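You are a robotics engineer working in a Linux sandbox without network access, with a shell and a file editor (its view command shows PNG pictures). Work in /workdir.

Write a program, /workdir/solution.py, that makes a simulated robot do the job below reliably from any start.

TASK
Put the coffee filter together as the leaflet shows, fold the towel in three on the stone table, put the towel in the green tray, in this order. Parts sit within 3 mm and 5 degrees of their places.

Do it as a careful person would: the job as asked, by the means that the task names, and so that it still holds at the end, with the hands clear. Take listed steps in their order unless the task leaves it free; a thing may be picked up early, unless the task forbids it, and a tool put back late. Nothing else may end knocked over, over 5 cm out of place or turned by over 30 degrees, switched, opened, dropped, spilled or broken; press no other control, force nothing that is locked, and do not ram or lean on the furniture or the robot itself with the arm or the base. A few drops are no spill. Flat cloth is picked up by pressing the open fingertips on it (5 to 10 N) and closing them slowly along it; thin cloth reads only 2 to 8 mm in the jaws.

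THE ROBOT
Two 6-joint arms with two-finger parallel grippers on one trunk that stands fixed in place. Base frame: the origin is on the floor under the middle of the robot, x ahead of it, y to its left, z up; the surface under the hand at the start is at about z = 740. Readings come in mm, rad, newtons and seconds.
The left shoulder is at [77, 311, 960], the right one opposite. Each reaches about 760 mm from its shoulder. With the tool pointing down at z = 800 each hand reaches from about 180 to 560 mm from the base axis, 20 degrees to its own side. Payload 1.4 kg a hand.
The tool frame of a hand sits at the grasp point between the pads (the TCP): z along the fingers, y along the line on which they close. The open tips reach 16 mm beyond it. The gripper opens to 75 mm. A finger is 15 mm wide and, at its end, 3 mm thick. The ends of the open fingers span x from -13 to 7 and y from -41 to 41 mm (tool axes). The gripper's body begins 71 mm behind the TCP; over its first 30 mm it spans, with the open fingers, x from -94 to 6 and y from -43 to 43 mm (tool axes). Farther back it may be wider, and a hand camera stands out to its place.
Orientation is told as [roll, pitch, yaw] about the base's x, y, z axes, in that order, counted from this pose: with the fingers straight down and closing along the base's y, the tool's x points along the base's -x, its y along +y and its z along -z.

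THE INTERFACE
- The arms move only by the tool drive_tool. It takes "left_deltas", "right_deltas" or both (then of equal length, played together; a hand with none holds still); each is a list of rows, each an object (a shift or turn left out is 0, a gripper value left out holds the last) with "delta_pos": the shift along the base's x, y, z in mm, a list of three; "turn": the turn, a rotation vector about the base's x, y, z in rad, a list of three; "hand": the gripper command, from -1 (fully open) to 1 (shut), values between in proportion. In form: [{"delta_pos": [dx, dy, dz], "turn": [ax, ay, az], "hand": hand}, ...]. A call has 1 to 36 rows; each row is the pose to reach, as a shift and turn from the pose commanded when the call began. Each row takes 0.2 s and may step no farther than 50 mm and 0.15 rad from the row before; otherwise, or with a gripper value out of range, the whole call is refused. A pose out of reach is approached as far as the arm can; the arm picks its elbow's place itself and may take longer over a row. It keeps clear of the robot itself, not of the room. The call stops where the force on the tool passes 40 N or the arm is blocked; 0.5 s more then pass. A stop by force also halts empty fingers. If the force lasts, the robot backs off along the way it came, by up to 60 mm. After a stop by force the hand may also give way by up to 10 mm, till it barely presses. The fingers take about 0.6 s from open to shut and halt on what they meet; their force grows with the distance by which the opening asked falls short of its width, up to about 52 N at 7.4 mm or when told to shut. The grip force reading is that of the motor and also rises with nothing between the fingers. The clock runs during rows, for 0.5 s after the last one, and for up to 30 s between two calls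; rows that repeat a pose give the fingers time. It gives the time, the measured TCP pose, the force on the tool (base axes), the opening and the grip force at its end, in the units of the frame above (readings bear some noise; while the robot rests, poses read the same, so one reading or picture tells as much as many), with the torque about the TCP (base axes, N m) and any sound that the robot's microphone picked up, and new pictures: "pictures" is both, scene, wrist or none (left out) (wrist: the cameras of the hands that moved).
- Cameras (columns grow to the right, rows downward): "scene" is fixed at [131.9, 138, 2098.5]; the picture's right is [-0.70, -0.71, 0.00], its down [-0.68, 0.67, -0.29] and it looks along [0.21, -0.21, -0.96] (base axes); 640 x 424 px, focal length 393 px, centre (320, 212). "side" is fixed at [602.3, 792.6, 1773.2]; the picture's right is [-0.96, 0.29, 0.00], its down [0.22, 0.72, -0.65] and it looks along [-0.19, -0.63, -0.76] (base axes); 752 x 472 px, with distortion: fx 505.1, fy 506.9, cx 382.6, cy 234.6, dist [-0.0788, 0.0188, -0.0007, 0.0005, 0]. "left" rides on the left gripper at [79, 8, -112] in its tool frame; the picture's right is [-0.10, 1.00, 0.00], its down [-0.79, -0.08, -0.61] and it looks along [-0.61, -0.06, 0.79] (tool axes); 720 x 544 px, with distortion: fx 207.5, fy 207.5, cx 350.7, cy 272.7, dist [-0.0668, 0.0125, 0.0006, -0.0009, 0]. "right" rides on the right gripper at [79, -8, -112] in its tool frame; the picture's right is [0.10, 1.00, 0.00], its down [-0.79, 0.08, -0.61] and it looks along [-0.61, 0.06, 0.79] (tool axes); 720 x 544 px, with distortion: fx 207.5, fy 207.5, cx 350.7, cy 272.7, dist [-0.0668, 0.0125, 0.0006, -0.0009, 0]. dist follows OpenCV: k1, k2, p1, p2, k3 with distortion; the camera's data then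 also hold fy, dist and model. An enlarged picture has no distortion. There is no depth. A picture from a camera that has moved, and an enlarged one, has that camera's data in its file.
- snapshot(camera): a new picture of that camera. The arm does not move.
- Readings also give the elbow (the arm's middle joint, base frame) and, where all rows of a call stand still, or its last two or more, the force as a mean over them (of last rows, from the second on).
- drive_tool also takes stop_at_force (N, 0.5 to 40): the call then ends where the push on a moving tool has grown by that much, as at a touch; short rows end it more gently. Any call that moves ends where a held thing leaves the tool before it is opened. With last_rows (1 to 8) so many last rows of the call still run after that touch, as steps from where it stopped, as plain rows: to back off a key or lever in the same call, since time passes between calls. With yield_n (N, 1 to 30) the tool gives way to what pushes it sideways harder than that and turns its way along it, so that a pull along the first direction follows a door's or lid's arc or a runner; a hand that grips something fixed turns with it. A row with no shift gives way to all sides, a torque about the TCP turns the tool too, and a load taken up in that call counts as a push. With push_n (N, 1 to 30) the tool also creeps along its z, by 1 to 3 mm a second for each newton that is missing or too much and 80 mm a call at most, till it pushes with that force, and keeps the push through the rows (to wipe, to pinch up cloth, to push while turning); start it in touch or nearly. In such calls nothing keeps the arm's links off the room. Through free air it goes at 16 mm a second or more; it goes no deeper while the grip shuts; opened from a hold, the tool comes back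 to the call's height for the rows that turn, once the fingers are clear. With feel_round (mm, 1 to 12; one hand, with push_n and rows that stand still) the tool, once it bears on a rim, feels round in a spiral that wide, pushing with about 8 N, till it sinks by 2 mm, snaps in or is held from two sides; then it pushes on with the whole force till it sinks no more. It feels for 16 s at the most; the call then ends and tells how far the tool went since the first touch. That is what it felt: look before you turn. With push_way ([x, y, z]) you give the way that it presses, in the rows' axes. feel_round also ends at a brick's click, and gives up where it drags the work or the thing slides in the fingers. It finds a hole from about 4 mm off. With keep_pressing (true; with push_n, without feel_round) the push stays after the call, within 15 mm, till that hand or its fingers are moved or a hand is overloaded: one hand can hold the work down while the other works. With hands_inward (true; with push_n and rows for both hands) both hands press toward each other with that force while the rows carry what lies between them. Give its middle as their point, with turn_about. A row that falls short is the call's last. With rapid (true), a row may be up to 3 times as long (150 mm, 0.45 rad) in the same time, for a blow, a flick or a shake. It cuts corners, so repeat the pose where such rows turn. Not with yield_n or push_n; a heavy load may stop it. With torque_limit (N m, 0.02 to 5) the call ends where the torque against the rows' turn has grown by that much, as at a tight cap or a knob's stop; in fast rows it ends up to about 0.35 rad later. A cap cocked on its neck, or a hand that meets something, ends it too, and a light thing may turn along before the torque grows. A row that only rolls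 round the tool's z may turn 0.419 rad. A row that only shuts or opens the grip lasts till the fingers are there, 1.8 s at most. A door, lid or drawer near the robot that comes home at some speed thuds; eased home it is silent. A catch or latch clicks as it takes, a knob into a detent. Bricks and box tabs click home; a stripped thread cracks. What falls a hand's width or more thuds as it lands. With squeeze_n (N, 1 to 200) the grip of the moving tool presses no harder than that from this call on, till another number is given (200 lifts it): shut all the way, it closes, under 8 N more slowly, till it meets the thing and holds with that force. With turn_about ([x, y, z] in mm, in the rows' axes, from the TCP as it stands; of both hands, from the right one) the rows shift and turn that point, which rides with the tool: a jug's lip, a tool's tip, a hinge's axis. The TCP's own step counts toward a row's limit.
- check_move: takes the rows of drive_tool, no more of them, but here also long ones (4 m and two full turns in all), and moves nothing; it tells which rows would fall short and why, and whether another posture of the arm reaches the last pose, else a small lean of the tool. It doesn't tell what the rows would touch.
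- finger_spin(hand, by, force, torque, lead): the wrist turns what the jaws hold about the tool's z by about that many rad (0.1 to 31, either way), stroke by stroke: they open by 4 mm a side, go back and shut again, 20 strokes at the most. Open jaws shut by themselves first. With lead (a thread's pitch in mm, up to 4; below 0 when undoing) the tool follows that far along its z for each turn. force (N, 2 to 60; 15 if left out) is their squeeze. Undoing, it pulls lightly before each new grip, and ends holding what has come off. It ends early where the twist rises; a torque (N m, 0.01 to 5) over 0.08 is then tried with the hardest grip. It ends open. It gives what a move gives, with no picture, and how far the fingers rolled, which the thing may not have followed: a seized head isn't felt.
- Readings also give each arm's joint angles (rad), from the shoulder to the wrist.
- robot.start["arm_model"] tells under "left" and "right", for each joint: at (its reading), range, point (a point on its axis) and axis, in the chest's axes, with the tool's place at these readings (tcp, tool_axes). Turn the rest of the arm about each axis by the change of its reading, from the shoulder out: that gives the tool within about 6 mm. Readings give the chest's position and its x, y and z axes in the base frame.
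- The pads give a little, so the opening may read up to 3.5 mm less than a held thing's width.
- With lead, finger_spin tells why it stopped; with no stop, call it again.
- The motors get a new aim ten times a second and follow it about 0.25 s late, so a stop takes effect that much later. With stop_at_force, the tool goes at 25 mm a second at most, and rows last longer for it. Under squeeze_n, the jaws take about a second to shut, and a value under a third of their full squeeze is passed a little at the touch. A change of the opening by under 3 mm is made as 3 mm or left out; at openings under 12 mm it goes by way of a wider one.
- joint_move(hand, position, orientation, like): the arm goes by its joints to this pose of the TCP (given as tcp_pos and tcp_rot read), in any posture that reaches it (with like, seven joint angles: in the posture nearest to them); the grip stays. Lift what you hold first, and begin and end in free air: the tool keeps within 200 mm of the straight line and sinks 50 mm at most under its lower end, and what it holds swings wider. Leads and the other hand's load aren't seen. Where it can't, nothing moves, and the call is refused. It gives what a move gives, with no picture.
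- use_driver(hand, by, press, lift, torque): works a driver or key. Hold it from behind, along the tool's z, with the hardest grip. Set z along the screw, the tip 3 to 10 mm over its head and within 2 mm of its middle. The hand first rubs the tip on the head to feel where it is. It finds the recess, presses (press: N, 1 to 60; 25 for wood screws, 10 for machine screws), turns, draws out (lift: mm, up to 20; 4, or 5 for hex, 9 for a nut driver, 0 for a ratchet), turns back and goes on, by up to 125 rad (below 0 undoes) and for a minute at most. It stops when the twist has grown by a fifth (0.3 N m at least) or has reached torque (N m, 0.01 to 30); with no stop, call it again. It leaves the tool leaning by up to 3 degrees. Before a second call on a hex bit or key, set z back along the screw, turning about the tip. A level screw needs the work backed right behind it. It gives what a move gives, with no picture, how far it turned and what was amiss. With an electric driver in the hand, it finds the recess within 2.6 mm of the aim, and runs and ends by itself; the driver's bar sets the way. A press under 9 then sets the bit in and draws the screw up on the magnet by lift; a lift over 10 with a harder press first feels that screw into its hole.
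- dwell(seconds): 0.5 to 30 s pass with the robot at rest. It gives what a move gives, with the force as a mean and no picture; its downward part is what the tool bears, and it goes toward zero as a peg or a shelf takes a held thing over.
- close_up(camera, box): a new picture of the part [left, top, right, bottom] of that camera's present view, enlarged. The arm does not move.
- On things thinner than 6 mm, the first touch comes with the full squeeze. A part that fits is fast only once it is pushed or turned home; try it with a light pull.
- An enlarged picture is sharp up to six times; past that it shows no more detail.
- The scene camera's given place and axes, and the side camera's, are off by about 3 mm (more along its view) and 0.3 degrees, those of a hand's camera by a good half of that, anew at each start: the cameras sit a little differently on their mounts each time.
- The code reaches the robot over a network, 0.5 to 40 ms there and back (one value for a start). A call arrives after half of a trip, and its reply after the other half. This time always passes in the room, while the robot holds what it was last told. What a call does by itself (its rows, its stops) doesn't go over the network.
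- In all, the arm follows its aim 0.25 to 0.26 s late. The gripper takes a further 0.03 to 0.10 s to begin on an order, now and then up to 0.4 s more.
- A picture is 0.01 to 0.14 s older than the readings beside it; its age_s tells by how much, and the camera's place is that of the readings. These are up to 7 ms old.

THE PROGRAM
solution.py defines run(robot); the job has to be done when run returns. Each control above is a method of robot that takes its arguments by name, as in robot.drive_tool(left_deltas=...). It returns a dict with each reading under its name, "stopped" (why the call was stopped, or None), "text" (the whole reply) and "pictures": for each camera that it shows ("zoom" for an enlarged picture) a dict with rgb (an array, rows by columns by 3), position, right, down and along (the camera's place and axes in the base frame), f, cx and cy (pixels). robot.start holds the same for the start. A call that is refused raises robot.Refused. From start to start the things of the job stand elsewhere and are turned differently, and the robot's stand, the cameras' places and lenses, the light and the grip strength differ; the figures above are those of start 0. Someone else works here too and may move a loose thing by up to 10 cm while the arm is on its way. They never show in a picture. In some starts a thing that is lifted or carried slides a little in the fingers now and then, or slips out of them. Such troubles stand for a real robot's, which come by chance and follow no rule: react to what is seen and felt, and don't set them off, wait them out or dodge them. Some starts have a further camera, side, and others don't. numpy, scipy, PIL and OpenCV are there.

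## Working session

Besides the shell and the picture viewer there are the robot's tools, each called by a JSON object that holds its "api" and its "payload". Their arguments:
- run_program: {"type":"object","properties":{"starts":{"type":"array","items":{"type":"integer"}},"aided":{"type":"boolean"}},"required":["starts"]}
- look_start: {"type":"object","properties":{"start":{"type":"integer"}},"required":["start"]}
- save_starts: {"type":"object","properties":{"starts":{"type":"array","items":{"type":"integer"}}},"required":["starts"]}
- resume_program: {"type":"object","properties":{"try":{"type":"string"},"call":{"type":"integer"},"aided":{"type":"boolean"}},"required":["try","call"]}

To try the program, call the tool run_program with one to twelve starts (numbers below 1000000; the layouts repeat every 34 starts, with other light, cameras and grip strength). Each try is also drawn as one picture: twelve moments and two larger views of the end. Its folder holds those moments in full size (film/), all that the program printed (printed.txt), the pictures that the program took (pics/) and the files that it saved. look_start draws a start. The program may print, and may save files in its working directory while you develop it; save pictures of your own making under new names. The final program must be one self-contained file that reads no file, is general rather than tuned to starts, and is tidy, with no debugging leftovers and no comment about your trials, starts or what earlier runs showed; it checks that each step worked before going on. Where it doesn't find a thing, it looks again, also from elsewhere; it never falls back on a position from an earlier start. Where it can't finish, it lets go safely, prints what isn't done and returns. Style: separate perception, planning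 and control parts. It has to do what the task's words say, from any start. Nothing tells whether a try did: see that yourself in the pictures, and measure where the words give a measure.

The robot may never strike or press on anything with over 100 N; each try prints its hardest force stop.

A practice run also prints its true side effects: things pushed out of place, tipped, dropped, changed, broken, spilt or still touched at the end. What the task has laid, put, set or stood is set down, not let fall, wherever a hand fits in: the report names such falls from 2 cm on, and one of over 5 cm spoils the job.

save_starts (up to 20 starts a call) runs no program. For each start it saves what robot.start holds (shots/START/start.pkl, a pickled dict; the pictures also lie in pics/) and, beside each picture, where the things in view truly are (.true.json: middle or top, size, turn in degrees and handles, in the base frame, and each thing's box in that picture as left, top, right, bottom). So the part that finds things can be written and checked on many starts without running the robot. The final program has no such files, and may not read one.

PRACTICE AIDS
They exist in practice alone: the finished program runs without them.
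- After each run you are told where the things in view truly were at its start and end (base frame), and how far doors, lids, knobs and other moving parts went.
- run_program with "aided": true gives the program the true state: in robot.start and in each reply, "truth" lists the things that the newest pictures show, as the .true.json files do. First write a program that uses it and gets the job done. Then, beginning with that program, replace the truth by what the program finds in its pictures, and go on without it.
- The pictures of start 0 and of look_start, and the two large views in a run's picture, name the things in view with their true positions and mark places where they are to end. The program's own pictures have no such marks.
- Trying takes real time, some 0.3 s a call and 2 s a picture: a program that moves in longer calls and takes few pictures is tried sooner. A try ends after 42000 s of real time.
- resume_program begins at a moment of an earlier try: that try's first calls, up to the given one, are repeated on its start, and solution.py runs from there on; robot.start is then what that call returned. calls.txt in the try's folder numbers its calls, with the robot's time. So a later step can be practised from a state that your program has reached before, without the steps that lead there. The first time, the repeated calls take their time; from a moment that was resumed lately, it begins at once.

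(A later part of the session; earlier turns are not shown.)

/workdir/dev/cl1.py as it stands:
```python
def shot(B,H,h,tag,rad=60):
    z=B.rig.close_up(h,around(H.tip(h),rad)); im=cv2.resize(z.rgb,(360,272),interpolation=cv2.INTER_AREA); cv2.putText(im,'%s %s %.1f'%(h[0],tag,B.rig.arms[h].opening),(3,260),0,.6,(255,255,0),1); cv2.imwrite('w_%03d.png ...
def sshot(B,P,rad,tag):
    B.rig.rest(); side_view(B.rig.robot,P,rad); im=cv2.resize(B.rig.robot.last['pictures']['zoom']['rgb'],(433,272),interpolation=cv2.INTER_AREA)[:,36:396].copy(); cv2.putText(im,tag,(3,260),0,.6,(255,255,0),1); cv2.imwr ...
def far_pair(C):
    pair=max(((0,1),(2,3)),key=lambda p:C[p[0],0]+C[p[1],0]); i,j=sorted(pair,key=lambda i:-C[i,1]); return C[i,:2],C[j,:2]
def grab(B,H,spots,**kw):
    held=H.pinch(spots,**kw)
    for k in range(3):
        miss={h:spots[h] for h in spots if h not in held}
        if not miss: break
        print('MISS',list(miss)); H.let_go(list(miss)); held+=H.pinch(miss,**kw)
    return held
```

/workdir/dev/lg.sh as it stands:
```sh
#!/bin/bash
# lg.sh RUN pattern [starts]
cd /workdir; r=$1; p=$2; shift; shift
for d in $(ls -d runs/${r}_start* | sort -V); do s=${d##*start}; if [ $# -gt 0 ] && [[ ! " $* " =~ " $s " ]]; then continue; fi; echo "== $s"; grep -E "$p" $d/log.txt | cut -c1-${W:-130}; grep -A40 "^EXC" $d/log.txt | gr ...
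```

```bash
cd /workdir/dev; W=190 ./lg.sh 070 '^(LANE|PINCH|HANG|SPREAD|TROUBLE|PACKET|SHOVE)' 338 406 | cut -c1-190 | head -190
```

```text
== 338
LANE None
SHOVE #368-415 right [[500, -174], [574, -8]] tilt 0.45 ([573.0, -135.0], -139.0, [-98, 15], 873.0) -> ([652.0, -4.0], -141.0, [-100, 18], 873.0)
LANE (array([ 520., -100.]), 0.7000000000000001, {'left': None, 'right': (array([ 420.2, -105.6]), array([ 454.5, -388.6]))})
PINCH #421 right tip V- b42 w48 op 3.0 tilt 0.14 err [4.8 4.4 3.9]
HANG #425 est 388 true 373 {'right': (1, 34, 2.7)}
PINCH #432 left tip V- b46 w48 op 2.2 tilt 0.29 err [ 4.  -9.8  1.5]
SPREAD #441 308 407 {'left': (3, 6, 2.2), 'right': (1, 37, 2.7)} [(397, 1.4), (412, 1.0)] hang 185 of 328
PINCH #453 right flat V- b53 w36 op 2.7 tilt 0.16 err [0.6 6.1 4.5]
SPREAD #458 195 195 {'left': (3, 8, 2.2), 'right': (0, 18, 2.4)} [(196, 3.5)] hang 253 of 403
SPREAD #470 195 261 {'left': (3, 9, 2.2), 'right': (0, 18, 2.4)} [(250, -0.9), (266, 3.2)] hang 251 of 402
PINCH #485 right flat V- b50 w36 op 2.7 tilt 0.10 err [0.3 5.9 4.2]
SPREAD #496 195 361 {'left': (3, 10, 2.2), 'right': (1, 15, 2.4)} [(337, 0.4), (366, 2.9)] hang 234 of 400
PINCH #508 left end V- b62 w48 op 12.7 tilt 0.13 err [ 2.  -2.7  2.4]
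SPREAD #519 195 339 {'left': (2, 24, 11.6), 'right': (1, 15, 2.4)} [(334, -1.2), (344, 7.9)] hang 225 of 403
PINCH #532 right flat V- b52 w36 op 2.2 tilt 0.42 err [4.1 8.8 5.8]
SPREAD #543 195 358 {'left': (2, 29, 2.7), 'right': (0, 12, 2.2)} [(338, -1.7), (363, 4.1)] hang 224 of 402
PINCH #555 right flat V- b48 w36 op 2.7 tilt 0.09 err [ 0.6 -6.7  3.5]
SPREAD #561 195 195 {'left': (2, 28, 2.7), 'right': (3, 8, 2.2)} [(191, 2.9), (199, 7.3)] hang 371 of 413
PINCH #573 left end V- b47 w48 op 2.4 tilt 0.08 err [-3.8  6.2  1.2]
SPREAD #585 195 360 {'left': (1, 92, 2.4), 'right': (3, 8, 2.2)} [(339, -0.7), (365, 3.6)] hang 201 of 400
PINCH #595 right flat V- b51 w36 op 3.0 tilt 0.12 err [1.  2.9 4. ]
SPREAD #604 195 311 {'left': (1, 99, 2.4), 'right': (2, 19, 2.7)} [(286, -0.6), (316, 3.2)] hang 152 of 403
HANG #615 est 424 true 451 {'right': (2, 24, 2.7)}
PINCH #622 left tip V- b35 w62 op 3.5 tilt 0.46 err [ 0.7 -1.   3.4]
SPREAD #629 344 395 {'left': (0, 21, 3.8), 'right': (2, 21, 2.7)} [(381, 1.6), (400, 5.2)] hang 166 of 299
PINCH #640 right flat V- b52 w36 op 3.0 tilt 0.11 err [0.1 5.4 3.3]
SPREAD #649 195 269 {'left': (0, 23, 3.5), 'right': (3, 15, 2.7)} [(256, 0.5), (274, 5.5)] hang 219 of 409
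SPREAD #656 269 262 {'left': (0, 23, 3.5), 'right': (3, 16, 2.7)} [(267, 3.5)] hang 217 of 406
PINCH #672 right flat V- b49 w36 op 2.7 tilt 0.11 err [-2.4  5.4  3.1]
SPREAD #683 195 350 {'left': (0, 21, 3.5), 'right': (2, 28, 3.2)} [(337, 1.5), (355, 0.7)] hang 193 of 401
PINCH #694 left flat V- b48 w36 op 0.0 tilt 0.46 err [2.6 9.7 1.6]
PINCH #699 left flat V- b48 w36 op 0.0 tilt 0.47 err [ 2.4 13.1  3.4]
HANG #706 est 426 true 409 {'right': (2, 31, 2.7)}
PINCH #714 left tip V- b43 w48 op 2.4 tilt 0.56 err [13.9 -9.5  5.5]
SPREAD #723 346 416 {'left': (0, 8, 2.4), 'right': (2, 28, 2.7)} [(407, 1.3), (421, 4.8)] hang 174 of 299
PINCH #734 right flat V- b52 w36 op 2.4 tilt 0.13 err [-0.1 -0.6  3.3]
SPREAD #745 195 338 {'left': (0, 10, 2.4), 'right': (3, 18, 2.7)} [(327, 0.6), (343, 4.3)] hang 216 of 401
PINCH #756 right flat V- b50 w36 op 2.7 tilt 0.43 err [4.8 7.3 6.3]
SPREAD #764 195 287 {'left': (0, 9, 2.4), 'right': (2, 15, 2.7)} [(267, 0.2), (292, 3.3)] hang 252 of 405
SPREAD #770 287 261 {'left': (0, 10, 2.4), 'right': (2, 15, 2.7)} [] hang 254 of 404
HANG #786 est 400 true 423 {'right': (2, 19, 2.7)}
PINCH #792 left tip V- b35 w62 op 2.7 tilt 0.40 err [ 0.  -3.3  2.3]
SPREAD #801 320 420 {'left': (0, 12, 2.7), 'right': (2, 18, 3.2)} [(408, -0.5), (425, 1.4)] hang 187 of 319
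PINCH #813 right flat V- b56 w36 op 1.9 tilt 0.09 err [-3.  -2.6  3.2]
SPREAD #821 195 243 {'left': (0, 14, 2.7), 'right': (1, 23, 1.9)} [(240, -1.3), (248, 4.5)] hang 362 of 409
PINCH #841 right flat V- b47 w36 op 2.2 tilt 0.38 err [ 5.3 -8.3  6.6]
HANG #846 est 454 true 443 {'right': (2, 26, 1.9)}
PINCH #854 left tip V- b39 w48 op 2.4 tilt 0.48 err [ 3.3 -8.5  4.3]
SPREAD #862 370 425 {'left': (0, 10, 2.4), 'right': (2, 20, 1.9)} [(415, 2.1), (430, -0.3)] hang 195 of 284
PINCH #875 right flat V- b48 w36 op 2.7 tilt 0.10 err [-3.3 -6.   2.9]
SPREAD #882 195 230 {'left': (0, 14, 2.4), 'right': (1, 3, 2.2)} [(218, 1.5), (235, 4.7)] hang 365 of 407
PINCH #893 left flat V- b47 w36 op 0.0 tilt 0.13 err [ 0.8  5.7 -1.8]
PINCH #898 left flat V- b47 w36 op 2.7 tilt 0.16 err [-1.3 -2.8  1.4]
SPREAD #910 195 359 {'left': (3, 30, 2.7), 'right': (1, 3, 2.2)} [(338, -1.7), (364, 0.6)] hang 193 of 400
PINCH #921 right flat V- b48 w36 op 1.9 tilt 0.12 err [-0.5  5.1  3.3]
SPREAD #933 195 342 {'left': (3, 34, 2.7), 'right': (0, 21, 1.9)} [(331, 0.6), (347, 6.3)] hang 180 of 401
PINCH #945 right end V- b49 w48 op 2.4 tilt 0.12 err [ 0.9 -2.4  3.1]
SPREAD #955 195 307 {'left': (3, 40, 2.7), 'right': (1, 41, 2.4)} [(285, -0.3), (312, 3.8)] hang 101 of 403
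HANG #966 est 415 true 406 {'right': (1, 43, 2.4)}
PINCH #975 left tip V- b46 w48 op 2.7 tilt 0.27 err [  1.  -10.7   3.3]
SPREAD #981 335 331 {'left': (2, 92, 2.7), 'right': (1, 41, 2.7)} [(323, 2.6), (336, 4.3)] hang 166 of 306
PINCH #992 right flat V- b47 w36 op 1.9 tilt 0.10 err [0.1 6.3 3.3]
SPREAD #1003 195 353 {'left': (3, 70, 2.4), 'right': (0, 19, 1.9)} [(337, -1.0), (358, 2.8)] hang 174 of 399
PINCH #1014 right end V- b58 w48 op 2.7 tilt 0.15 err [ 3.8 -2.5  3.7]
SPREAD #1024 195 301 {'left': (3, 90, 2.4), 'right': (1, 39, 2.7)} [(285, -0.5), (306, 4.0)] hang 100 of 405
SPREAD #1030 301 282 {'left': (3, 91, 2.4), 'right': (1, 36, 2.7)} [] hang 98 of 400
HANG #1046 est 406 true 400 {'right': (1, 43, 2.7)}
PINCH #1054 left tip V- b46 w48 op 3.5 tilt 0.50 err [  8.7 -13.1   5.6]
SPREAD #1060 326 325 {'left': (3, 44, 3.2), 'right': (1, 41, 2.7)} [(324, 2.5), (330, 4.6)] hang 177 of 314
PINCH #1071 right flat V- b51 w36 op 1.9 tilt 0.10 err [-3.7  4.7  2.9]
SPREAD #1082 195 354 {'left': (3, 45, 3.2), 'right': (0, 20, 1.9)} [(337, -1.3), (359, 2.1)] hang 212 of 403
PINCH #1093 right end V- b57 w48 op 3.5 tilt 0.12 err [ 0.1 -2.2  4.4]
SPREAD #1103 195 305 {'left': (3, 45, 3.0), 'right': (1, 51, 3.0)} [(289, -2.1), (310, 4.2)] hang 158 of 406
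HANG #1114 est 406 true 392 {'right': (1, 53, 2.7)}
PINCH #1122 left tip V- b48 w48 op 2.4 tilt 0.18 err [-0.5 -9.5  3.8]
SPREAD #1128 326 346 {'left': (3, 89, 2.4), 'right': (1, 54, 3.8)} [(337, 2.4), (351, 3.9)] hang 185 of 315
PINCH #1140 right flat V- b47 w36 op 4.3 tilt 0.10 err [1.  9.5 4.6]
SPREAD #1149 195 313 {'left': (3, 88, 2.4), 'right': (0, 12, 1.9)} [(288, -2.1), (318, 3.7)] hang 242 of 400
PINCH #1161 right end V- b53 w48 op 2.7 tilt 0.12 err [0.5 0.5 2.9]
SPREAD #1171 195 306 {'left': (3, 81, 2.4), 'right': (1, 32, 2.4)} [(293, 0.9), (311, 4.3)] hang 99 of 404
HANG #1182 est 430 true 416 {'right': (1, 37, 2.4)}
PINCH #1190 left tip V- b55 w48 op 1.9 tilt 0.68 err [ 15.2 -13.4   6.4]
SPREAD #1199 350 426 {'left': (3, 36, 1.9), 'right': (1, 35, 2.4)} [(411, 0.3), (431, 3.8)] hang 202 of 295
PINCH #1210 right flat V- b49 w36 op 2.2 tilt 0.11 err [2.4 6.8 3. ]
SPREAD #1221 195 329 {'left': (3, 40, 1.9), 'right': (0, 17, 2.2)} [(325, 0.4), (334, 11.2)] hang 272 of 404
PINCH #1233 right flat V- b50 w36 op 2.2 tilt 0.47 err [4.3 7.5 6.7]
SPREAD #1244 195 362 {'left': (3, 35, 1.9), 'right': (1, 10, 1.9)} [(339, -0.8), (367, 2.7)] hang 223 of 401
PINCH #1258 right flat V- b56 w36 op 8.6 tilt 0.09 err [ -0.4 -10.9   4.7]
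SPREAD #1267 195 260 {'left': (3, 26, 1.6), 'right': (2, 15, 1.9)} [(251, 0.6), (265, 9.2)] hang 352 of 410
PINCH #1288 right flat V- b55 w36 op 2.2 tilt 0.11 err [-0.6 -9.3  3.4]
PINCH #1299 right end V- b55 w48 op 2.7 tilt 0.22 err [ 1.6 -1.9  4.6]
run>run>run>attempt>run>from_table>dev_sv>    if self.rig.robot.t>DEV.get('limit',1e9): raise SystemError('time')>SystemError: time>
== 406
LANE None
SHOVE #339-383 right [[490, -177], [575, -10]] tilt 0.45 ([573.0, -135.0], -139.0, [-98, 11], 873.0) -> ([654.0, -9.0], -141.0, [-100, 20], 873.0)
LANE (array([ 520., -120.]), 0.7000000000000001, {'left': None, 'right': (array([ 420.2, -125.6]), array([ 454.5, -408.6]))})
PINCH #389 right flat V- b64 w36 op 2.8 tilt 0.14 err [5.4 4.6 4. ]
HANG #394 est 460 true 436 {'right': (2, 30, 2.8)}
PINCH #401 left tip V- b26 w62 op 3.7 tilt 0.47 err [17.  -1.1  1.7]
SPREAD #408 370 416 {'left': (0, 51, 3.8), 'right': (2, 29, 2.8)} [(405, 2.4), (421, 5.0)] hang 170 of 284
PINCH #419 right flat V- b51 w36 op 2.6 tilt 0.12 err [2.7 6.5 4. ]
SPREAD #429 195 291 {'left': (0, 50, 2.8), 'right': (3, 11, 2.9)} [(284, -1.5), (296, 4.5)] hang 226 of 409
TROUBLE #438 None 
PINCH #448 right flat V- b50 w36 op 2.0 tilt 0.09 err [-0.2  7.6  3.3]
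HANG #453 est 495 true 457 {'right': (2, 12, 1.9)}
PINCH #460 left tip V- b34 w62 op 2.9 tilt 0.21 err [-0.5 -2.2 -0.7]
SPREAD #467 370 417 {'left': (0, 52, 3.2), 'right': (2, 12, 2.0)} [(405, 2.4), (422, 6.4)] hang 190 of 284
PINCH #479 right flat V- b54 w36 op 2.8 tilt 0.10 err [-0.6  0.3  4. ]
SPREAD #486 195 254 {'left': (0, 57, 3.0), 'right': (3, 17, 2.6)} [(241, -0.9), (259, 3.9)] hang 220 of 407
HANG #500 est 421 true 447 {'right': (3, 18, 2.6)}
PINCH #506 left tip V- b47 w48 op 1.9 tilt 0.42 err [ 4.  11.6  4.6]
SPREAD #515 341 378 {'left': (0, 68, 1.9), 'right': (3, 17, 3.6)} [(370, 1.3), (383, 5.6)] hang 218 of 305
PINCH #526 right flat V- b52 w36 op 2.4 tilt 0.12 err [1.2 2.9 3.1]
SPREAD #536 195 329 {'left': (0, 58, 1.9), 'right': (2, 11, 2.3)} [(313, 1.3), (334, 7.1)] hang 155 of 407
PINCH #549 right end V- b54 w48 op 10.6 tilt 0.07 err [-0.6 -2.6  3.6]
TROUBLE #553 None 
PINCH #563 right tip V- b28 w62 op 4.4 tilt 0.10 err [-0.4  0.1  1.8]
HANG #568 est 406 true 391 {'right': (2, 13, 4.0)}
PINCH #575 left tip V- b32 w62 op 3.6 tilt 0.35 err [-0.8 -2.5  2. ]
SPREAD #580 326 310 {'left': (0, 38, 4.0), 'right': (2, 16, 4.6)} [(315, 6.0)] hang 143 of 314
HANG #592 est 406 true 389 {'right': (2, 21, 3.8)}
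PINCH #600 left tip V- b29 w62 op 4.0 tilt 0.36 err [ 4.8 -1.1  2.1]
SPREAD #605 326 308 {'left': (0, 47, 3.8), 'right': (2, 19, 4.6)} [(313, 5.3)] hang 146 of 313
TROUBLE #612 None 
PINCH #622 right tip V- b34 w62 op 3.4 tilt 0.09 err [-0.7 -0.8  3.8]
HANG #627 est 414 true 388 {'right': (2, 20, 3.7)}
PINCH #635 left tip V- b56 w48 op 2.6 tilt 0.74 err [  7.  -10.4   6.2]
SPREAD #644 334 404 {'left': (0, 39, 2.8), 'right': (2, 18, 4.8)} [(393, 1.2), (409, 3.2)] hang 171 of 308
TROUBLE #657 None 
PINCH #667 right tip V- b37 w48 op 4.4 tilt 0.11 err [-4.4 -6.5  4.7]
HANG #672 est 465 true 434 {'right': (2, 36, 4.3)}
PINCH #679 left flat V- b42 w36 op 2.2 tilt 0.25 err [ -1.5 -10.5   1.3]
SPREAD #686 370 430 {'left': (0, 13, 2.2), 'right': (2, 34, 4.4)} [(415, 1.2), (435, 1.7)] hang 205 of 281
PINCH #698 right flat V- b52 w36 op 2.6 tilt 0.11 err [-1.  -5.1  4.8]
SPREAD #706 195 236 {'left': (0, 14, 2.5), 'right': (1, 16, 2.6)} [(228, 0.8), (241, 9.6)] hang 374 of 414
PINCH #726 right flat V- b49 w36 op 2.6 tilt 0.12 err [-0.  -4.6  4.2]
HANG #731 est 475 true 440 {'right': (1, 10, 2.6)}
PINCH #738 left tip V- b53 w48 op 3.7 tilt 0.38 err [ 2.7 -9.7  4.4]
SPREAD #746 370 421 {'left': (3, 32, 3.6), 'right': (1, 12, 2.6)} [(410, 1.4), (426, 1.9)] hang 175 of 283
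PINCH #757 right flat V- b50 w36 op 2.4 tilt 0.11 err [1.5 6.8 3.6]
SPREAD #764 195 261 {'left': (3, 35, 3.5), 'right': (0, 10, 2.4)} [(243, -1.2), (266, 3.4)] hang 238 of 405
SPREAD #772 261 269 {'left': (3, 34, 3.5), 'right': (0, 10, 2.4)} [(264, 2.4), (274, -1.6)] hang 235 of 404
PINCH #788 right flat V- b48 w36 op 2.2 tilt 0.10 err [1.3 8.  3.1]
SPREAD #800 195 378 {'left': (3, 34, 3.5), 'right': (1, 2, 2.0)} [(362, 0.6), (383, -0.8)] hang 183 of 404
PINCH #811 left flat V- b45 w36 op 6.2 tilt 0.27 err [5.8 6.2 3.7]
SPREAD #822 195 342 {'left': (2, 14, 1.8), 'right': (1, 1, 2.0)} [(338, -2.3), (347, 6.5)] hang 259 of 408
PINCH #833 right end V- b50 w48 op 4.0 tilt 0.38 err [3.2 2.3 4.8]
SPREAD #845 195 385 {'left': (2, 15, 1.8), 'right': (0, 25, 3.8)} [(359, 1.2), (390, -2.2)] hang 211 of 402
PINCH #858 right flat V- b50 w36 op 1.9 tilt 0.08 err [-3.8 -6.5  3.8]
SPREAD #866 195 252 {'left': (2, 15, 1.8), 'right': (3, 16, 1.9)} [(237, -1.6), (257, 4.2)] hang 372 of 409
PINCH #887 right flat V- b55 w36 op 2.2 tilt 0.11 err [ 1.4 -6.8  4.4]
PINCH #887 left end V- b55 w48 op 2.6 tilt 0.13 err [ 0.  -7.7 -0.6]
SPREAD #895 204 240 {'left': (1, 7, 2.8), 'right': (0, 16, 1.9)} [(238, 1.3), (245, 10.1)] hang 376 of 415
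PINCH #916 right flat V- b55 w36 op 2.5 tilt 0.37 err [ 5.7 -9.2  5.1]
PINCH #927 right end V- b55 w48 op 3.0 tilt 0.22 err [ 2.  -0.1  4.2]
PINCH #927 left flat V- b55 w36 op 2.6 tilt 0.13 err [-1.5 -9.7 -2.9]
SPREAD #933 197 202 {'left': (2, 17, 2.6), 'right': (3, 33, 3.1)} [(197, 0.6), (207, 4.5)] hang 333 of 409
SPREAD #940 202 198 {'left': (2, 17, 2.5), 'right': (3, 33, 3.1)} [(203, 4.3)] hang 329 of 405
PINCH #966 right flat V- b55 w36 op 2.0 tilt 0.32 err [ 5.4 -8.7  5.5]
PINCH #976 right flat V- b45 w36 op 2.0 tilt 0.37 err [ 3.4 -9.1  5.8]
HANG #981 est 417 true 444 {'right': (0, 26, 1.9)}
PINCH #988 left tip V- b37 w48 op 2.2 tilt 0.55 err [10.2 -7.7  3.9]
SPREAD #996 337 411 {'left': (2, 105, 2.0), 'right': (0, 23, 3.7)} [(392, 1.7), (416, 7.6)] hang 99 of 305
HANG #1008 est 435 true 455 {'left': (3, 431, 0.6), 'right': (0, 24, 1.9)}
PINCH #1015 left tip V- b41 w48 op 4.7 tilt 0.69 err [  8.6 -10.9   5.5]
SPREAD #1022 355 389 {'left': (2, 9, 2.6), 'right': (0, 22, 3.4)} [(368, 2.7), (394, 4.8)] hang 196 of 290
PINCH #1032 left end V- b54 w48 op 2.0 tilt 0.66 err [15.9  1.4  4. ]
SPREAD #1042 195 315 {'left': (3, 33, 2.0), 'right': (0, 19, 2.2)} [(296, 2.4), (320, 6.4)] hang 218 of 408
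TROUBLE #1049 None 
PINCH #1059 right tip V- b24 w62 op 2.9 tilt 0.10 err [ 1.8 -1.7  3.8]
HANG #1064 est 412 true 408 {'right': (2, 33, 2.8)}
PINCH #1072 left tip V- b18 w62 op 2.2 tilt 0.47 err [ 2.5 -0.9  2.1]
SPREAD #1081 332 430 {'left': (0, 37, 2.2), 'right': (2, 33, 3.7)} [(416, 0.7), (435, 3.5)] hang 151 of 308
PINCH #1095 right flat V- b50 w36 op 11.0 tilt 0.10 err [-1.9 -6.1  3.5]
SPREAD #1102 195 226 {'left': (0, 38, 2.0), 'right': (1, 15, 1.9)} [(216, 2.2), (231, 6.0)] hang 340 of 407
PINCH #1122 right flat V- b50 w36 op 2.6 tilt 0.12 err [ 1.6 -3.6  5.1]
HANG #1127 est 436 true 432 {'right': (3, 18, 2.5)}
PINCH #1135 left tip V- b35 w62 op 2.9 tilt 0.35 err [1.1 1.  2.5]
SPREAD #1141 356 345 {'left': (0, 23, 2.9), 'right': (3, 17, 2.6)} [(339, 2.1), (350, 5.1)] hang 237 of 294
PINCH #1155 right flat V- b48 w36 op 1.9 tilt 0.75 err [ 8.4 13.7  7.8]
SPREAD #1159 195 195 {'left': (0, 26, 2.8), 'right': (2, 32, 1.6)} [(197, 3.3)] hang 286 of 404
PINCH #1172 left end V- b52 w48 op 0.0 tilt 0.63 err [ 4.1 11.9  1.3]
PINCH #1178 left tip V- b55 w50 op 0.0 tilt 0.82 err [ 3.  19.9  3.8]
HANG #1186 est 493 true 455 {'right': (2, 33, 1.6)}
PINCH #1193 left tip V- b32 w62 op 3.4 tilt 0.26 err [ 2.3 -0.8 -0.9]
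SPREAD #1200 370 426 {'left': (0, 44, 3.6), 'right': (2, 36, 1.9)} [(407, 1.8), (431, 4.1)] hang 200 of 285
TROUBLE #1203 None 
PINCH #1213 right tip V- b31 w62 op 4.0 tilt 0.11 err [-0.1  3.   2.7]
HANG #1218 est 283 true 369 {'right': (0, 39, 3.8)}
```

```bash
cd /workdir/dev; ls ../runs/070_start338/top_* | xargs -n1 basename | tr '\n' ' '; W=150 ./lg.sh 070 '^(LOOK|SPREAD|LAY|HEM)' 338 | awk '{print}' | cut -c1-150 | head -70
```

```text
top_1006.png top_1011.png top_1027.png top_1034.png top_1038.png top_1050.png top_1063.png top_1068.png top_1085.png top_1090.png top_1106.png top_1118.png top_1131.png top_1136.png top_1152.png top_1157.png top_1174.png top_1186.png top_1202.png top_1207.png top_1224.png top_1230.png top_1247.png top_1253.png top_1270.png top_1285.png top_1295.png top_418.png top_429.png top_444.png top_449.png top_461.png top_474.png top_478.png top_483.png top_499.png top_504.png top_522.png top_528.png top_546.png top_552.png top_564.png top_569.png top_588.png top_593.png top_607.png top_619.png top_632.png top_637.png top_652.png top_660.png top_664.png top_669.png top_686.png top_691.png top_710.png top_726.png top_731.png top_748.png top_753.png top_767.png top_774.png top_778.png top_790.png top_804.png top_809.png top_824.png top_839.png top_850.png top_865.png top_871.png top_885.png top_890.png top_913.png top_918.png top_936.png top_941.png top_958.png top_970.png top_984.png top_989.png == 338
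LOOK #418 surv [[-299, -109, 1], [-383, -85, 1], [-367, -108, 23], [-250, 10, 51]] [139, 87, 35, 169] 0.17 818.0 hems [] 
LOOK #429 one_ [[-209, -132, 1], [-261, -149, 123], [-166, 2, 12], [-88, 75, 9]] [240, 133, 211, 106] 0.33 906.0 hems [] 
SPREAD #441 308 407 {'left': (3, 6, 2.2), 'right': (1, 37, 2.7)} [(397, 1.4), (412, 1.0)] hang 185 of 328
LOOK #444 both [[-37, -147, 1], [-285, -269, 26], [-182, -33, 1], [-258, 144, 43]] [369, 277, 258, 198] 0.6 808.0 hems [(280, 1, 0, 0)] 
LOOK #449 chan [[-23, -127, 1], [-215, -280, 1], [-181, -27, 1], [-251, 151, 39]] [362, 244, 254, 196] 0.7 791.0 hems [] 
SPREAD #458 195 195 {'left': (3, 8, 2.2), 'right': (0, 18, 2.4)} [(196, 3.5)] hang 253 of 403
LOOK #461 both [[-258, -97, 123], [-110, -117, 6], [-148, 180, 1], [-284, 102, 113]] [201, 189, 300, 192] 0.49 867.0 hems [] 
SPREAD #470 195 261 {'left': (3, 9, 2.2), 'right': (0, 18, 2.4)} [(250, -0.9), (266, 3.2)] hang 251 of 402
LOOK #474 fold [[32, -129, 120], [-105, -117, 1], [-176, 193, 4], [24, 130, 115]] [259, 182, 319, 238] 0.68 869.0 hems [(280, 1, 0, -17)] 
LOOK #478 both [[-265, -126, 122], [-128, -196, 1], [-152, 196, 1], [-280, 139, 114]] [266, 195, 393, 179] 0.6 867.0 hems [] 
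LOOK #483 chan [[-225, -148, 7], [-126, -195, 1], [-159, 195, 0], [-280, 138, 113]] [310, 108, 392, 175] 0.62 866.0 hems [] 
SPREAD #496 195 361 {'left': (3, 10, 2.2), 'right': (1, 15, 2.4)} [(337, 0.4), (366, 2.9)] hang 234 of 400
LOOK #499 both [[-74, -104, 8], [-240, -195, 45], [-160, 135, 5], [-259, 142, 46]] [310, 193, 343, 106] 0.44 798.0 hems [(280, 1, 0, -2)] 
LOOK #504 chan [[-76, -105, 9], [-246, -206, 45], [-159, 134, 5], [-331, 155, 12]] [364, 200, 354, 173] 0.48 789.0 hems [(280, 1, 23, 1)] 
SPREAD #519 195 339 {'left': (2, 24, 11.6), 'right': (1, 15, 2.4)} [(334, -1.2), (344, 7.9)] hang 225 of 403
LOOK #522 both [[-16, -185, 11], [-240, -199, 46], [-270, 138, 39], [-76, 183, 1]] [374, 226, 340, 202] 0.79 800.0 hems [(280, 1, 3, 0)] 
LOOK #528 chan [[-19, -186, 10], [-255, -213, 21], [-266, 141, 35], [-78, 184, 1]] [375, 237, 355, 195] 0.78 797.0 hems [(280, 1, 0, 0)] 
SPREAD #543 195 358 {'left': (2, 29, 2.7), 'right': (0, 12, 2.2)} [(338, -1.7), (363, 4.1)] hang 224 of 402
LOOK #546 both [[-239, -200, 39], [-217, -110, 1], [-278, 140, 35], [-121, 48, 1]] [278, 100, 260, 184] 0.41 797.0 hems [(280, 1, 0, 1)] 
LOOK #552 chan [[-316, -226, 25], [-219, -108, 1], [-272, 139, 38], [-121, 46, 1]] [335, 153, 256, 180] 0.43 799.0 hems [] 
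SPREAD #561 195 195 {'left': (2, 28, 2.7), 'right': (3, 8, 2.2)} [(191, 2.9), (199, 7.3)] hang 371 of 413
LOOK #564 both [[-28, -93, 4], [-106, 32, 1], [-301, 93, 113], [-284, -93, 112]] [277, 147, 233, 188] 0.54 868.0 hems [] 
LOOK #569 chan [[-23, -92, 1], [-107, 32, 1], [-276, 91, 5], [-281, -104, 116]] [282, 150, 178, 224] 0.59 871.0 hems [] 
SPREAD #585 195 360 {'left': (1, 92, 2.4), 'right': (3, 8, 2.2)} [(339, -0.7), (365, 3.6)] hang 201 of 400
LOOK #588 both [[-273, 34, 1], [-256, 75, 2], [-181, -155, 1], [-261, -200, 42]] [238, 44, 242, 100] 0.29 798.0 hems [] 
LOOK #593 chan [[-275, 34, 1], [-262, 74, 3], [-184, -155, 1], [-235, -196, 1]] [234, 42, 243, 65] 0.28 797.0 hems [] 
SPREAD #604 195 311 {'left': (1, 99, 2.4), 'right': (2, 19, 2.7)} [(286, -0.6), (316, 3.2)] hang 152 of 403
LOOK #607 both [[-357, 73, 22], [-310, 84, 40], [-266, -141, 93], [-304, -114, 1]] [196, 51, 235, 102] 0.21 866.0 hems [] 
LOOK #619 one_ [[-81, 10, 1], [-176, 11, 11], [-228, -178, 152], [-207, -137, 1]] [195, 95, 242, 157] 0.26 923.0 hems [] 
SPREAD #629 344 395 {'left': (0, 21, 3.8), 'right': (2, 21, 2.7)} [(381, 1.6), (400, 5.2)] hang 166 of 299
LOOK #632 both [[-273, 132, 31], [-140, -17, 1], [-246, -234, 26], [-119, -110, 12]] [288, 202, 242, 177] 0.37 799.0 hems [(280, 1, 45, 2)] 
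LOOK #637 chan [[-264, 144, 24], [-132, -3, 1], [-227, -209, 15], [-112, -91, 12]] [280, 199, 227, 164] 0.37 793.0 hems [] 
SPREAD #649 195 269 {'left': (0, 23, 3.5), 'right': (3, 15, 2.7)} [(256, 0.5), (274, 5.5)] hang 219 of 409
LOOK #652 both [[-297, 136, 103], [-119, 138, 1], [-178, -180, 1], [-289, -130, 112]] [267, 204, 324, 164] 0.5 870.0 hems [] 
SPREAD #656 269 262 {'left': (0, 23, 3.5), 'right': (3, 16, 2.7)} [(267, 3.5)] hang 217 of 406
LOOK #660 fold [[23, 132, 94], [-59, 200, 14], [-92, -184, 5], [11, -128, 105]] [261, 133, 386, 155] 0.5 872.0 hems [] 
LOOK #664 both [[-299, 134, 104], [-122, 133, 1], [-176, -189, 1], [-291, -122, 115]] [258, 204, 327, 175] 0.47 871.0 hems [] 
LOOK #669 chan [[-296, 135, 102], [-122, 133, 1], [-196, -178, 1], [-263, -84, 5]] [242, 201, 320, 115] 0.48 869.0 hems [] 
SPREAD #683 195 350 {'left': (0, 21, 3.5), 'right': (2, 28, 3.2)} [(337, 1.5), (355, 0.7)] hang 193 of 401
LOOK #686 both [[-273, 138, 35], [-87, 31, 1], [-226, -195, 32], [-138, -86, 16]] [263, 217, 268, 140] 0.38 804.0 hems [] 
LOOK #691 chan [[-263, 143, 1], [-91, 28, 1], [-225, -210, 39], [-137, -88, 15]] [264, 207, 276, 151] 0.42 798.0 hems [] 
LOOK #710 one_ [[-173, 25, 1], [-230, 10, 15], [-219, -202, 156], [-222, -94, 38]] [134, 59, 255, 159] 0.22 921.0 hems [] 
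SPREAD #723 346 416 {'left': (0, 8, 2.4), 'right': (2, 28, 2.7)} [(407, 1.3), (421, 4.8)] hang 174 of 299
LOOK #726 both [[-257, 146, 38], [-165, -16, 1], [-225, -254, 31], [-119, -151, 16]] [329, 190, 247, 148] 0.38 796.0 hems [] 
LOOK #731 chan [[-256, 162, 33], [-159, 11, 1], [-223, -249, 9], [-116, -120, 16]] [316, 182, 268, 168] 0.43 786.0 hems [] 
SPREAD #745 195 338 {'left': (0, 10, 2.4), 'right': (3, 18, 2.7)} [(327, 0.6), (343, 4.3)] hang 216 of 401
LOOK #748 both [[-265, 132, 43], [-115, 139, 1], [-46, -228, 1], [-273, -198, 44]] [330, 155, 374, 232] 0.73 798.0 hems [(280, 1, 0, 0)] 
LOOK #753 chan [[-262, 143, 37], [-110, 141, 1], [-55, -228, 1], [-246, -185, 18]] [330, 156, 373, 197] 0.73 790.0 hems [(280, 1, 0, 0)] 
SPREAD #764 195 287 {'left': (0, 9, 2.4), 'right': (2, 15, 2.7)} [(267, 0.2), (292, 3.3)] hang 252 of 405
LOOK #767 both [[-285, 146, 109], [-243, 56, 1], [-264, -136, 104], [-188, -85, 1]] [273, 147, 219, 137] 0.29 861.0 hems [] 
SPREAD #770 287 261 {'left': (0, 10, 2.4), 'right': (2, 15, 2.7)} [] hang 254 of 404
LOOK #774 fold [[22, 124, 110], [-95, 80, 15], [40, -131, 106], [-153, -91, 1]] [299, 158, 268, 223] 0.32 864.0 hems [] 
LOOK #778 both [[-283, 132, 110], [-239, 62, 1], [-262, -120, 101], [-182, -82, 1]] [261, 136, 209, 133] 0.28 862.0 hems [] 
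LOOK #790 one_ [[-36, 31, 1], [-231, 8, 1], [-225, -180, 136], [-202, 21, 22]] [168, 196, 232, 233] 0.25 890.0 hems [] 
SPREAD #801 320 420 {'left': (0, 12, 2.7), 'right': (2, 18, 3.2)} [(408, -0.5), (425, 1.4)] hang 187 of 319
LOOK #804 both [[-266, 150, 42], [-106, -40, 4], [-262, -262, 29], [-181, -99, 1]] [266, 252, 272, 184] 0.36 793.0 hems [(280, 1, 28, 5)] 
LOOK #809 chan [[-262, 155, 41], [-100, -33, 4], [-221, -192, 19], [-179, -89, 1]] [261, 251, 200, 113] 0.4 792.0 hems [(280, 1, 31, 3)] 
SPREAD #821 195 243 {'left': (0, 14, 2.7), 'right': (1, 23, 1.9)} [(240, -1.3), (248, 4.5)] hang 362 of 409
LOOK #824 both [[-288, 128, 118], [-269, -115, 128], [-6, -160, 11], [-42, 76, 1]] [277, 244, 290, 238] 0.73 868.0 hems [(282, 2, 57, 3)] 
LOOK #839 surv [[-136, 129, 2], [-137, -146, 6], [-7, -163, 11], [-39, 72, 1]] [112, 276, 131, 238] 0.64 758.0 hems [(281, 2, 1, 81), (282, 2, 58, 3)]
LOOK #850 one_ [[-125, 58, 9], [-103, -60, 5], [-230, -188, 169], [-152, -63, 32]] [127, 121, 243, 201] 0.26 944.0 hems [] 
SPREAD #862 370 425 {'left': (0, 10, 2.4), 'right': (2, 20, 1.9)} [(415, 2.1), (430, -0.3)] hang 195 of 284
LOOK #865 both [[-261, 150, 33], [-109, -10, 1], [-237, -255, 35], [-179, -106, 1]] [271, 223, 277, 163] 0.36 793.0 hems [(280, 1, 22, 0)] 
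LOOK #871 chan [[-256, 152, 36], [-107, -6, 1], [-223, -206, 20], [-179, -103, 1]] [268, 220, 232, 113] 0.37 790.0 hems [] 
SPREAD #882 195 230 {'left': (0, 14, 2.4), 'right': (1, 3, 2.2)} [(218, 1.5), (235, 4.7)] hang 365 of 407
LOOK #885 both [[-282, 120, 112], [-279, -113, 107], [-88, -111, 1], [-99, 59, 1]] [223, 234, 218, 170] 0.58 865.0 hems [] 
LOOK #890 chan [[-239, 98, 2], [-279, -116, 109], [-87, -111, 1], [-104, 57, 1]] [141, 243, 220, 170] 0.6 863.0 hems [] 
SPREAD #910 195 359 {'left': (3, 30, 2.7), 'right': (1, 3, 2.2)} [(338, -1.7), (364, 0.6)] hang 193 of 400
LOOK #913 both [[-90, -123, 2], [-256, -200, 37], [-159, 73, 3], [-231, 116, 35]] [280, 186, 292, 89] 0.36 799.0 hems [] 
```

```bash
cd /workdir/dev; cat harness.py e42.py z_wrap.py; grep -n "err" tw.py cl0.py cl1.py | cut -c1-220 | head -20; grep -n -A14 "SHOVE" tw.py | cut -c1-220 | head -50
```

```text
# ---- development harness
import os, sys, time, pickle
np.set_printoptions(precision=1,suppress=True,linewidth=170)
def start_no(): return int(os.getcwd().split('_start')[1].split('_')[0])
def _register():
    import types
    m=types.ModuleType(__name__); m.__dict__.update(globals()); sys.modules[__name__]=m
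class Spy:
    def __init__(s,robot):
        _register(); Spy.me=s
        s.r=robot; s.start=robot.start; s.Refused=robot.Refused; s.n=0; s.t0=time.time(); s.t=0
        s.truth={t['name']:t for t in robot.start.get('truth',[])}
        sys.stdout=open('log.txt','w',buffering=1)
    def __getattr__(s,name):
        if name.startswith('__'): raise AttributeError(name)
        def call(**kw):
            r=getattr(s.r,name)(**kw); s.n+=1; s.last=r; s.t=r.get('time_s',s.t)
            for t in r.get('truth',[]): s.truth[t['name']]=t
            notes=[l for l in r.get('text','').split('\n') if not l.startswith(('time_s','left_','right_','chest','left joints allow','right joints allow','taken','every row')) and 'of its own' not in l and l.strip()]
            if name=='drive_tool':
                print('#%d t=%.0f/%.0f'%(s.n,s.t,time.time()-s.t0),*['%s[%d] %s F%s op %s'%(h[0],len(kw[h+'_deltas']),r[h+'_tcp_pos'],r[h+'_contact_force'],r[h+'_opening']) for h in SIDES if h+'_deltas' in kw],{k:v for k,v in kw.items() if 'deltas' not in k} or '',*[n[:220] for n in notes])
            elif notes and name!='dwell': print('#%d'%s.n,name,*[n[:220] for n in notes])
            return r
        return call
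def checkpoint(obj,rig,name):
    spy=rig.robot; rig.stand({'left':[None]}); rig.robot=None
    pickle.dump((obj,spy.n,spy.truth),open('ck_%s.pkl'%name,'wb')); rig.robot=spy; print('CHECKPOINT',name,spy.n)
def restore(robot,run,name):
    _register()
    obj,n,truth=pickle.load(open('/workdir/runs/%s_start%d/ck_%s.pkl'%(run,start_no(),name),'rb'))
    spy=Spy(robot); spy.n=n; spy.truth=truth; obj.rig.robot=spy; return obj
def side_view(spy,P,rad):
    if not hasattr(Spy,'sv'): Spy.sv=View(spy.start['pictures']['side'] if 'side' in spy.start.get('pictures',{}) else spy.snapshot(camera='side')['pictures']['side'])
    v=Spy.sv; u=v.project(np.array(P,float)); h=v.size*np.clip(2*rad*v.focal[0]/norm(v.position-P)/v.size[1],1/6,.95)/2; u=np.clip(u,h,v.size-h)
    spy.close_up(camera='side',box=[int(a) for a in np.r_[u-h,u+h]])
def run(robot):
    B=restore(robot,'059','filter'); rig=B.rig; rig.still=False; DEV['limit']=rig.robot.t+1500
    J=DEV['J']=TowelJob(B)
    try: J.run()
    except (Failure,SystemError) as e: print('EXC',e)
    B.park(); print('DONE',rig.robot.t)

_run=run
def run(robot):
    import traceback
    try: _run(robot)
    except Exception: print('EXC',traceback.format_exc())
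tw.py:27:        print('PINCH #%d'%self.rig.robot.n,h,'flat' if p.edge.flat else 'end' if p.edge.body is not None else 'tip','V%s b%d w%d'%(getattr(p.edge,'v','-'),p.edge.breadth,p.width),'op',self.arms[h].opening,'tilt 
tw.py:73:def true_err(C):
tw.py:83:    print('PACKET #%d t%d flaw %.0f true'%(J.rig.robot.n,J.rig.robot.t,f),true_err(C).astype(int),'hems %d %d'%(norm(C[0]-C[1]),norm(C[2]-C[3])),'%d x %d'%(b.length,b.width),'out %d'%t.distance(self.points).max(
111:    a=f(); _sh(self,side,*way); self.bench.park(); self.rig.picture('scene'); print('SHOVE #%d-%d'%(n,spy.n),side,[w[:2].astype(int).tolist() for w in way[:2]],'tilt %.2f'%way[2],a,'->',f())
112-ClothHands.shove=dev_sh
113-_pa=TowelPlanner.__init__
114-def dev_pa(self,*a): _pa(self,*a); print('LANE',self.lane and (self.lane.middle,self.lane.angle,self.tail_lines))
115-TowelPlanner.__init__=dev_pa
```

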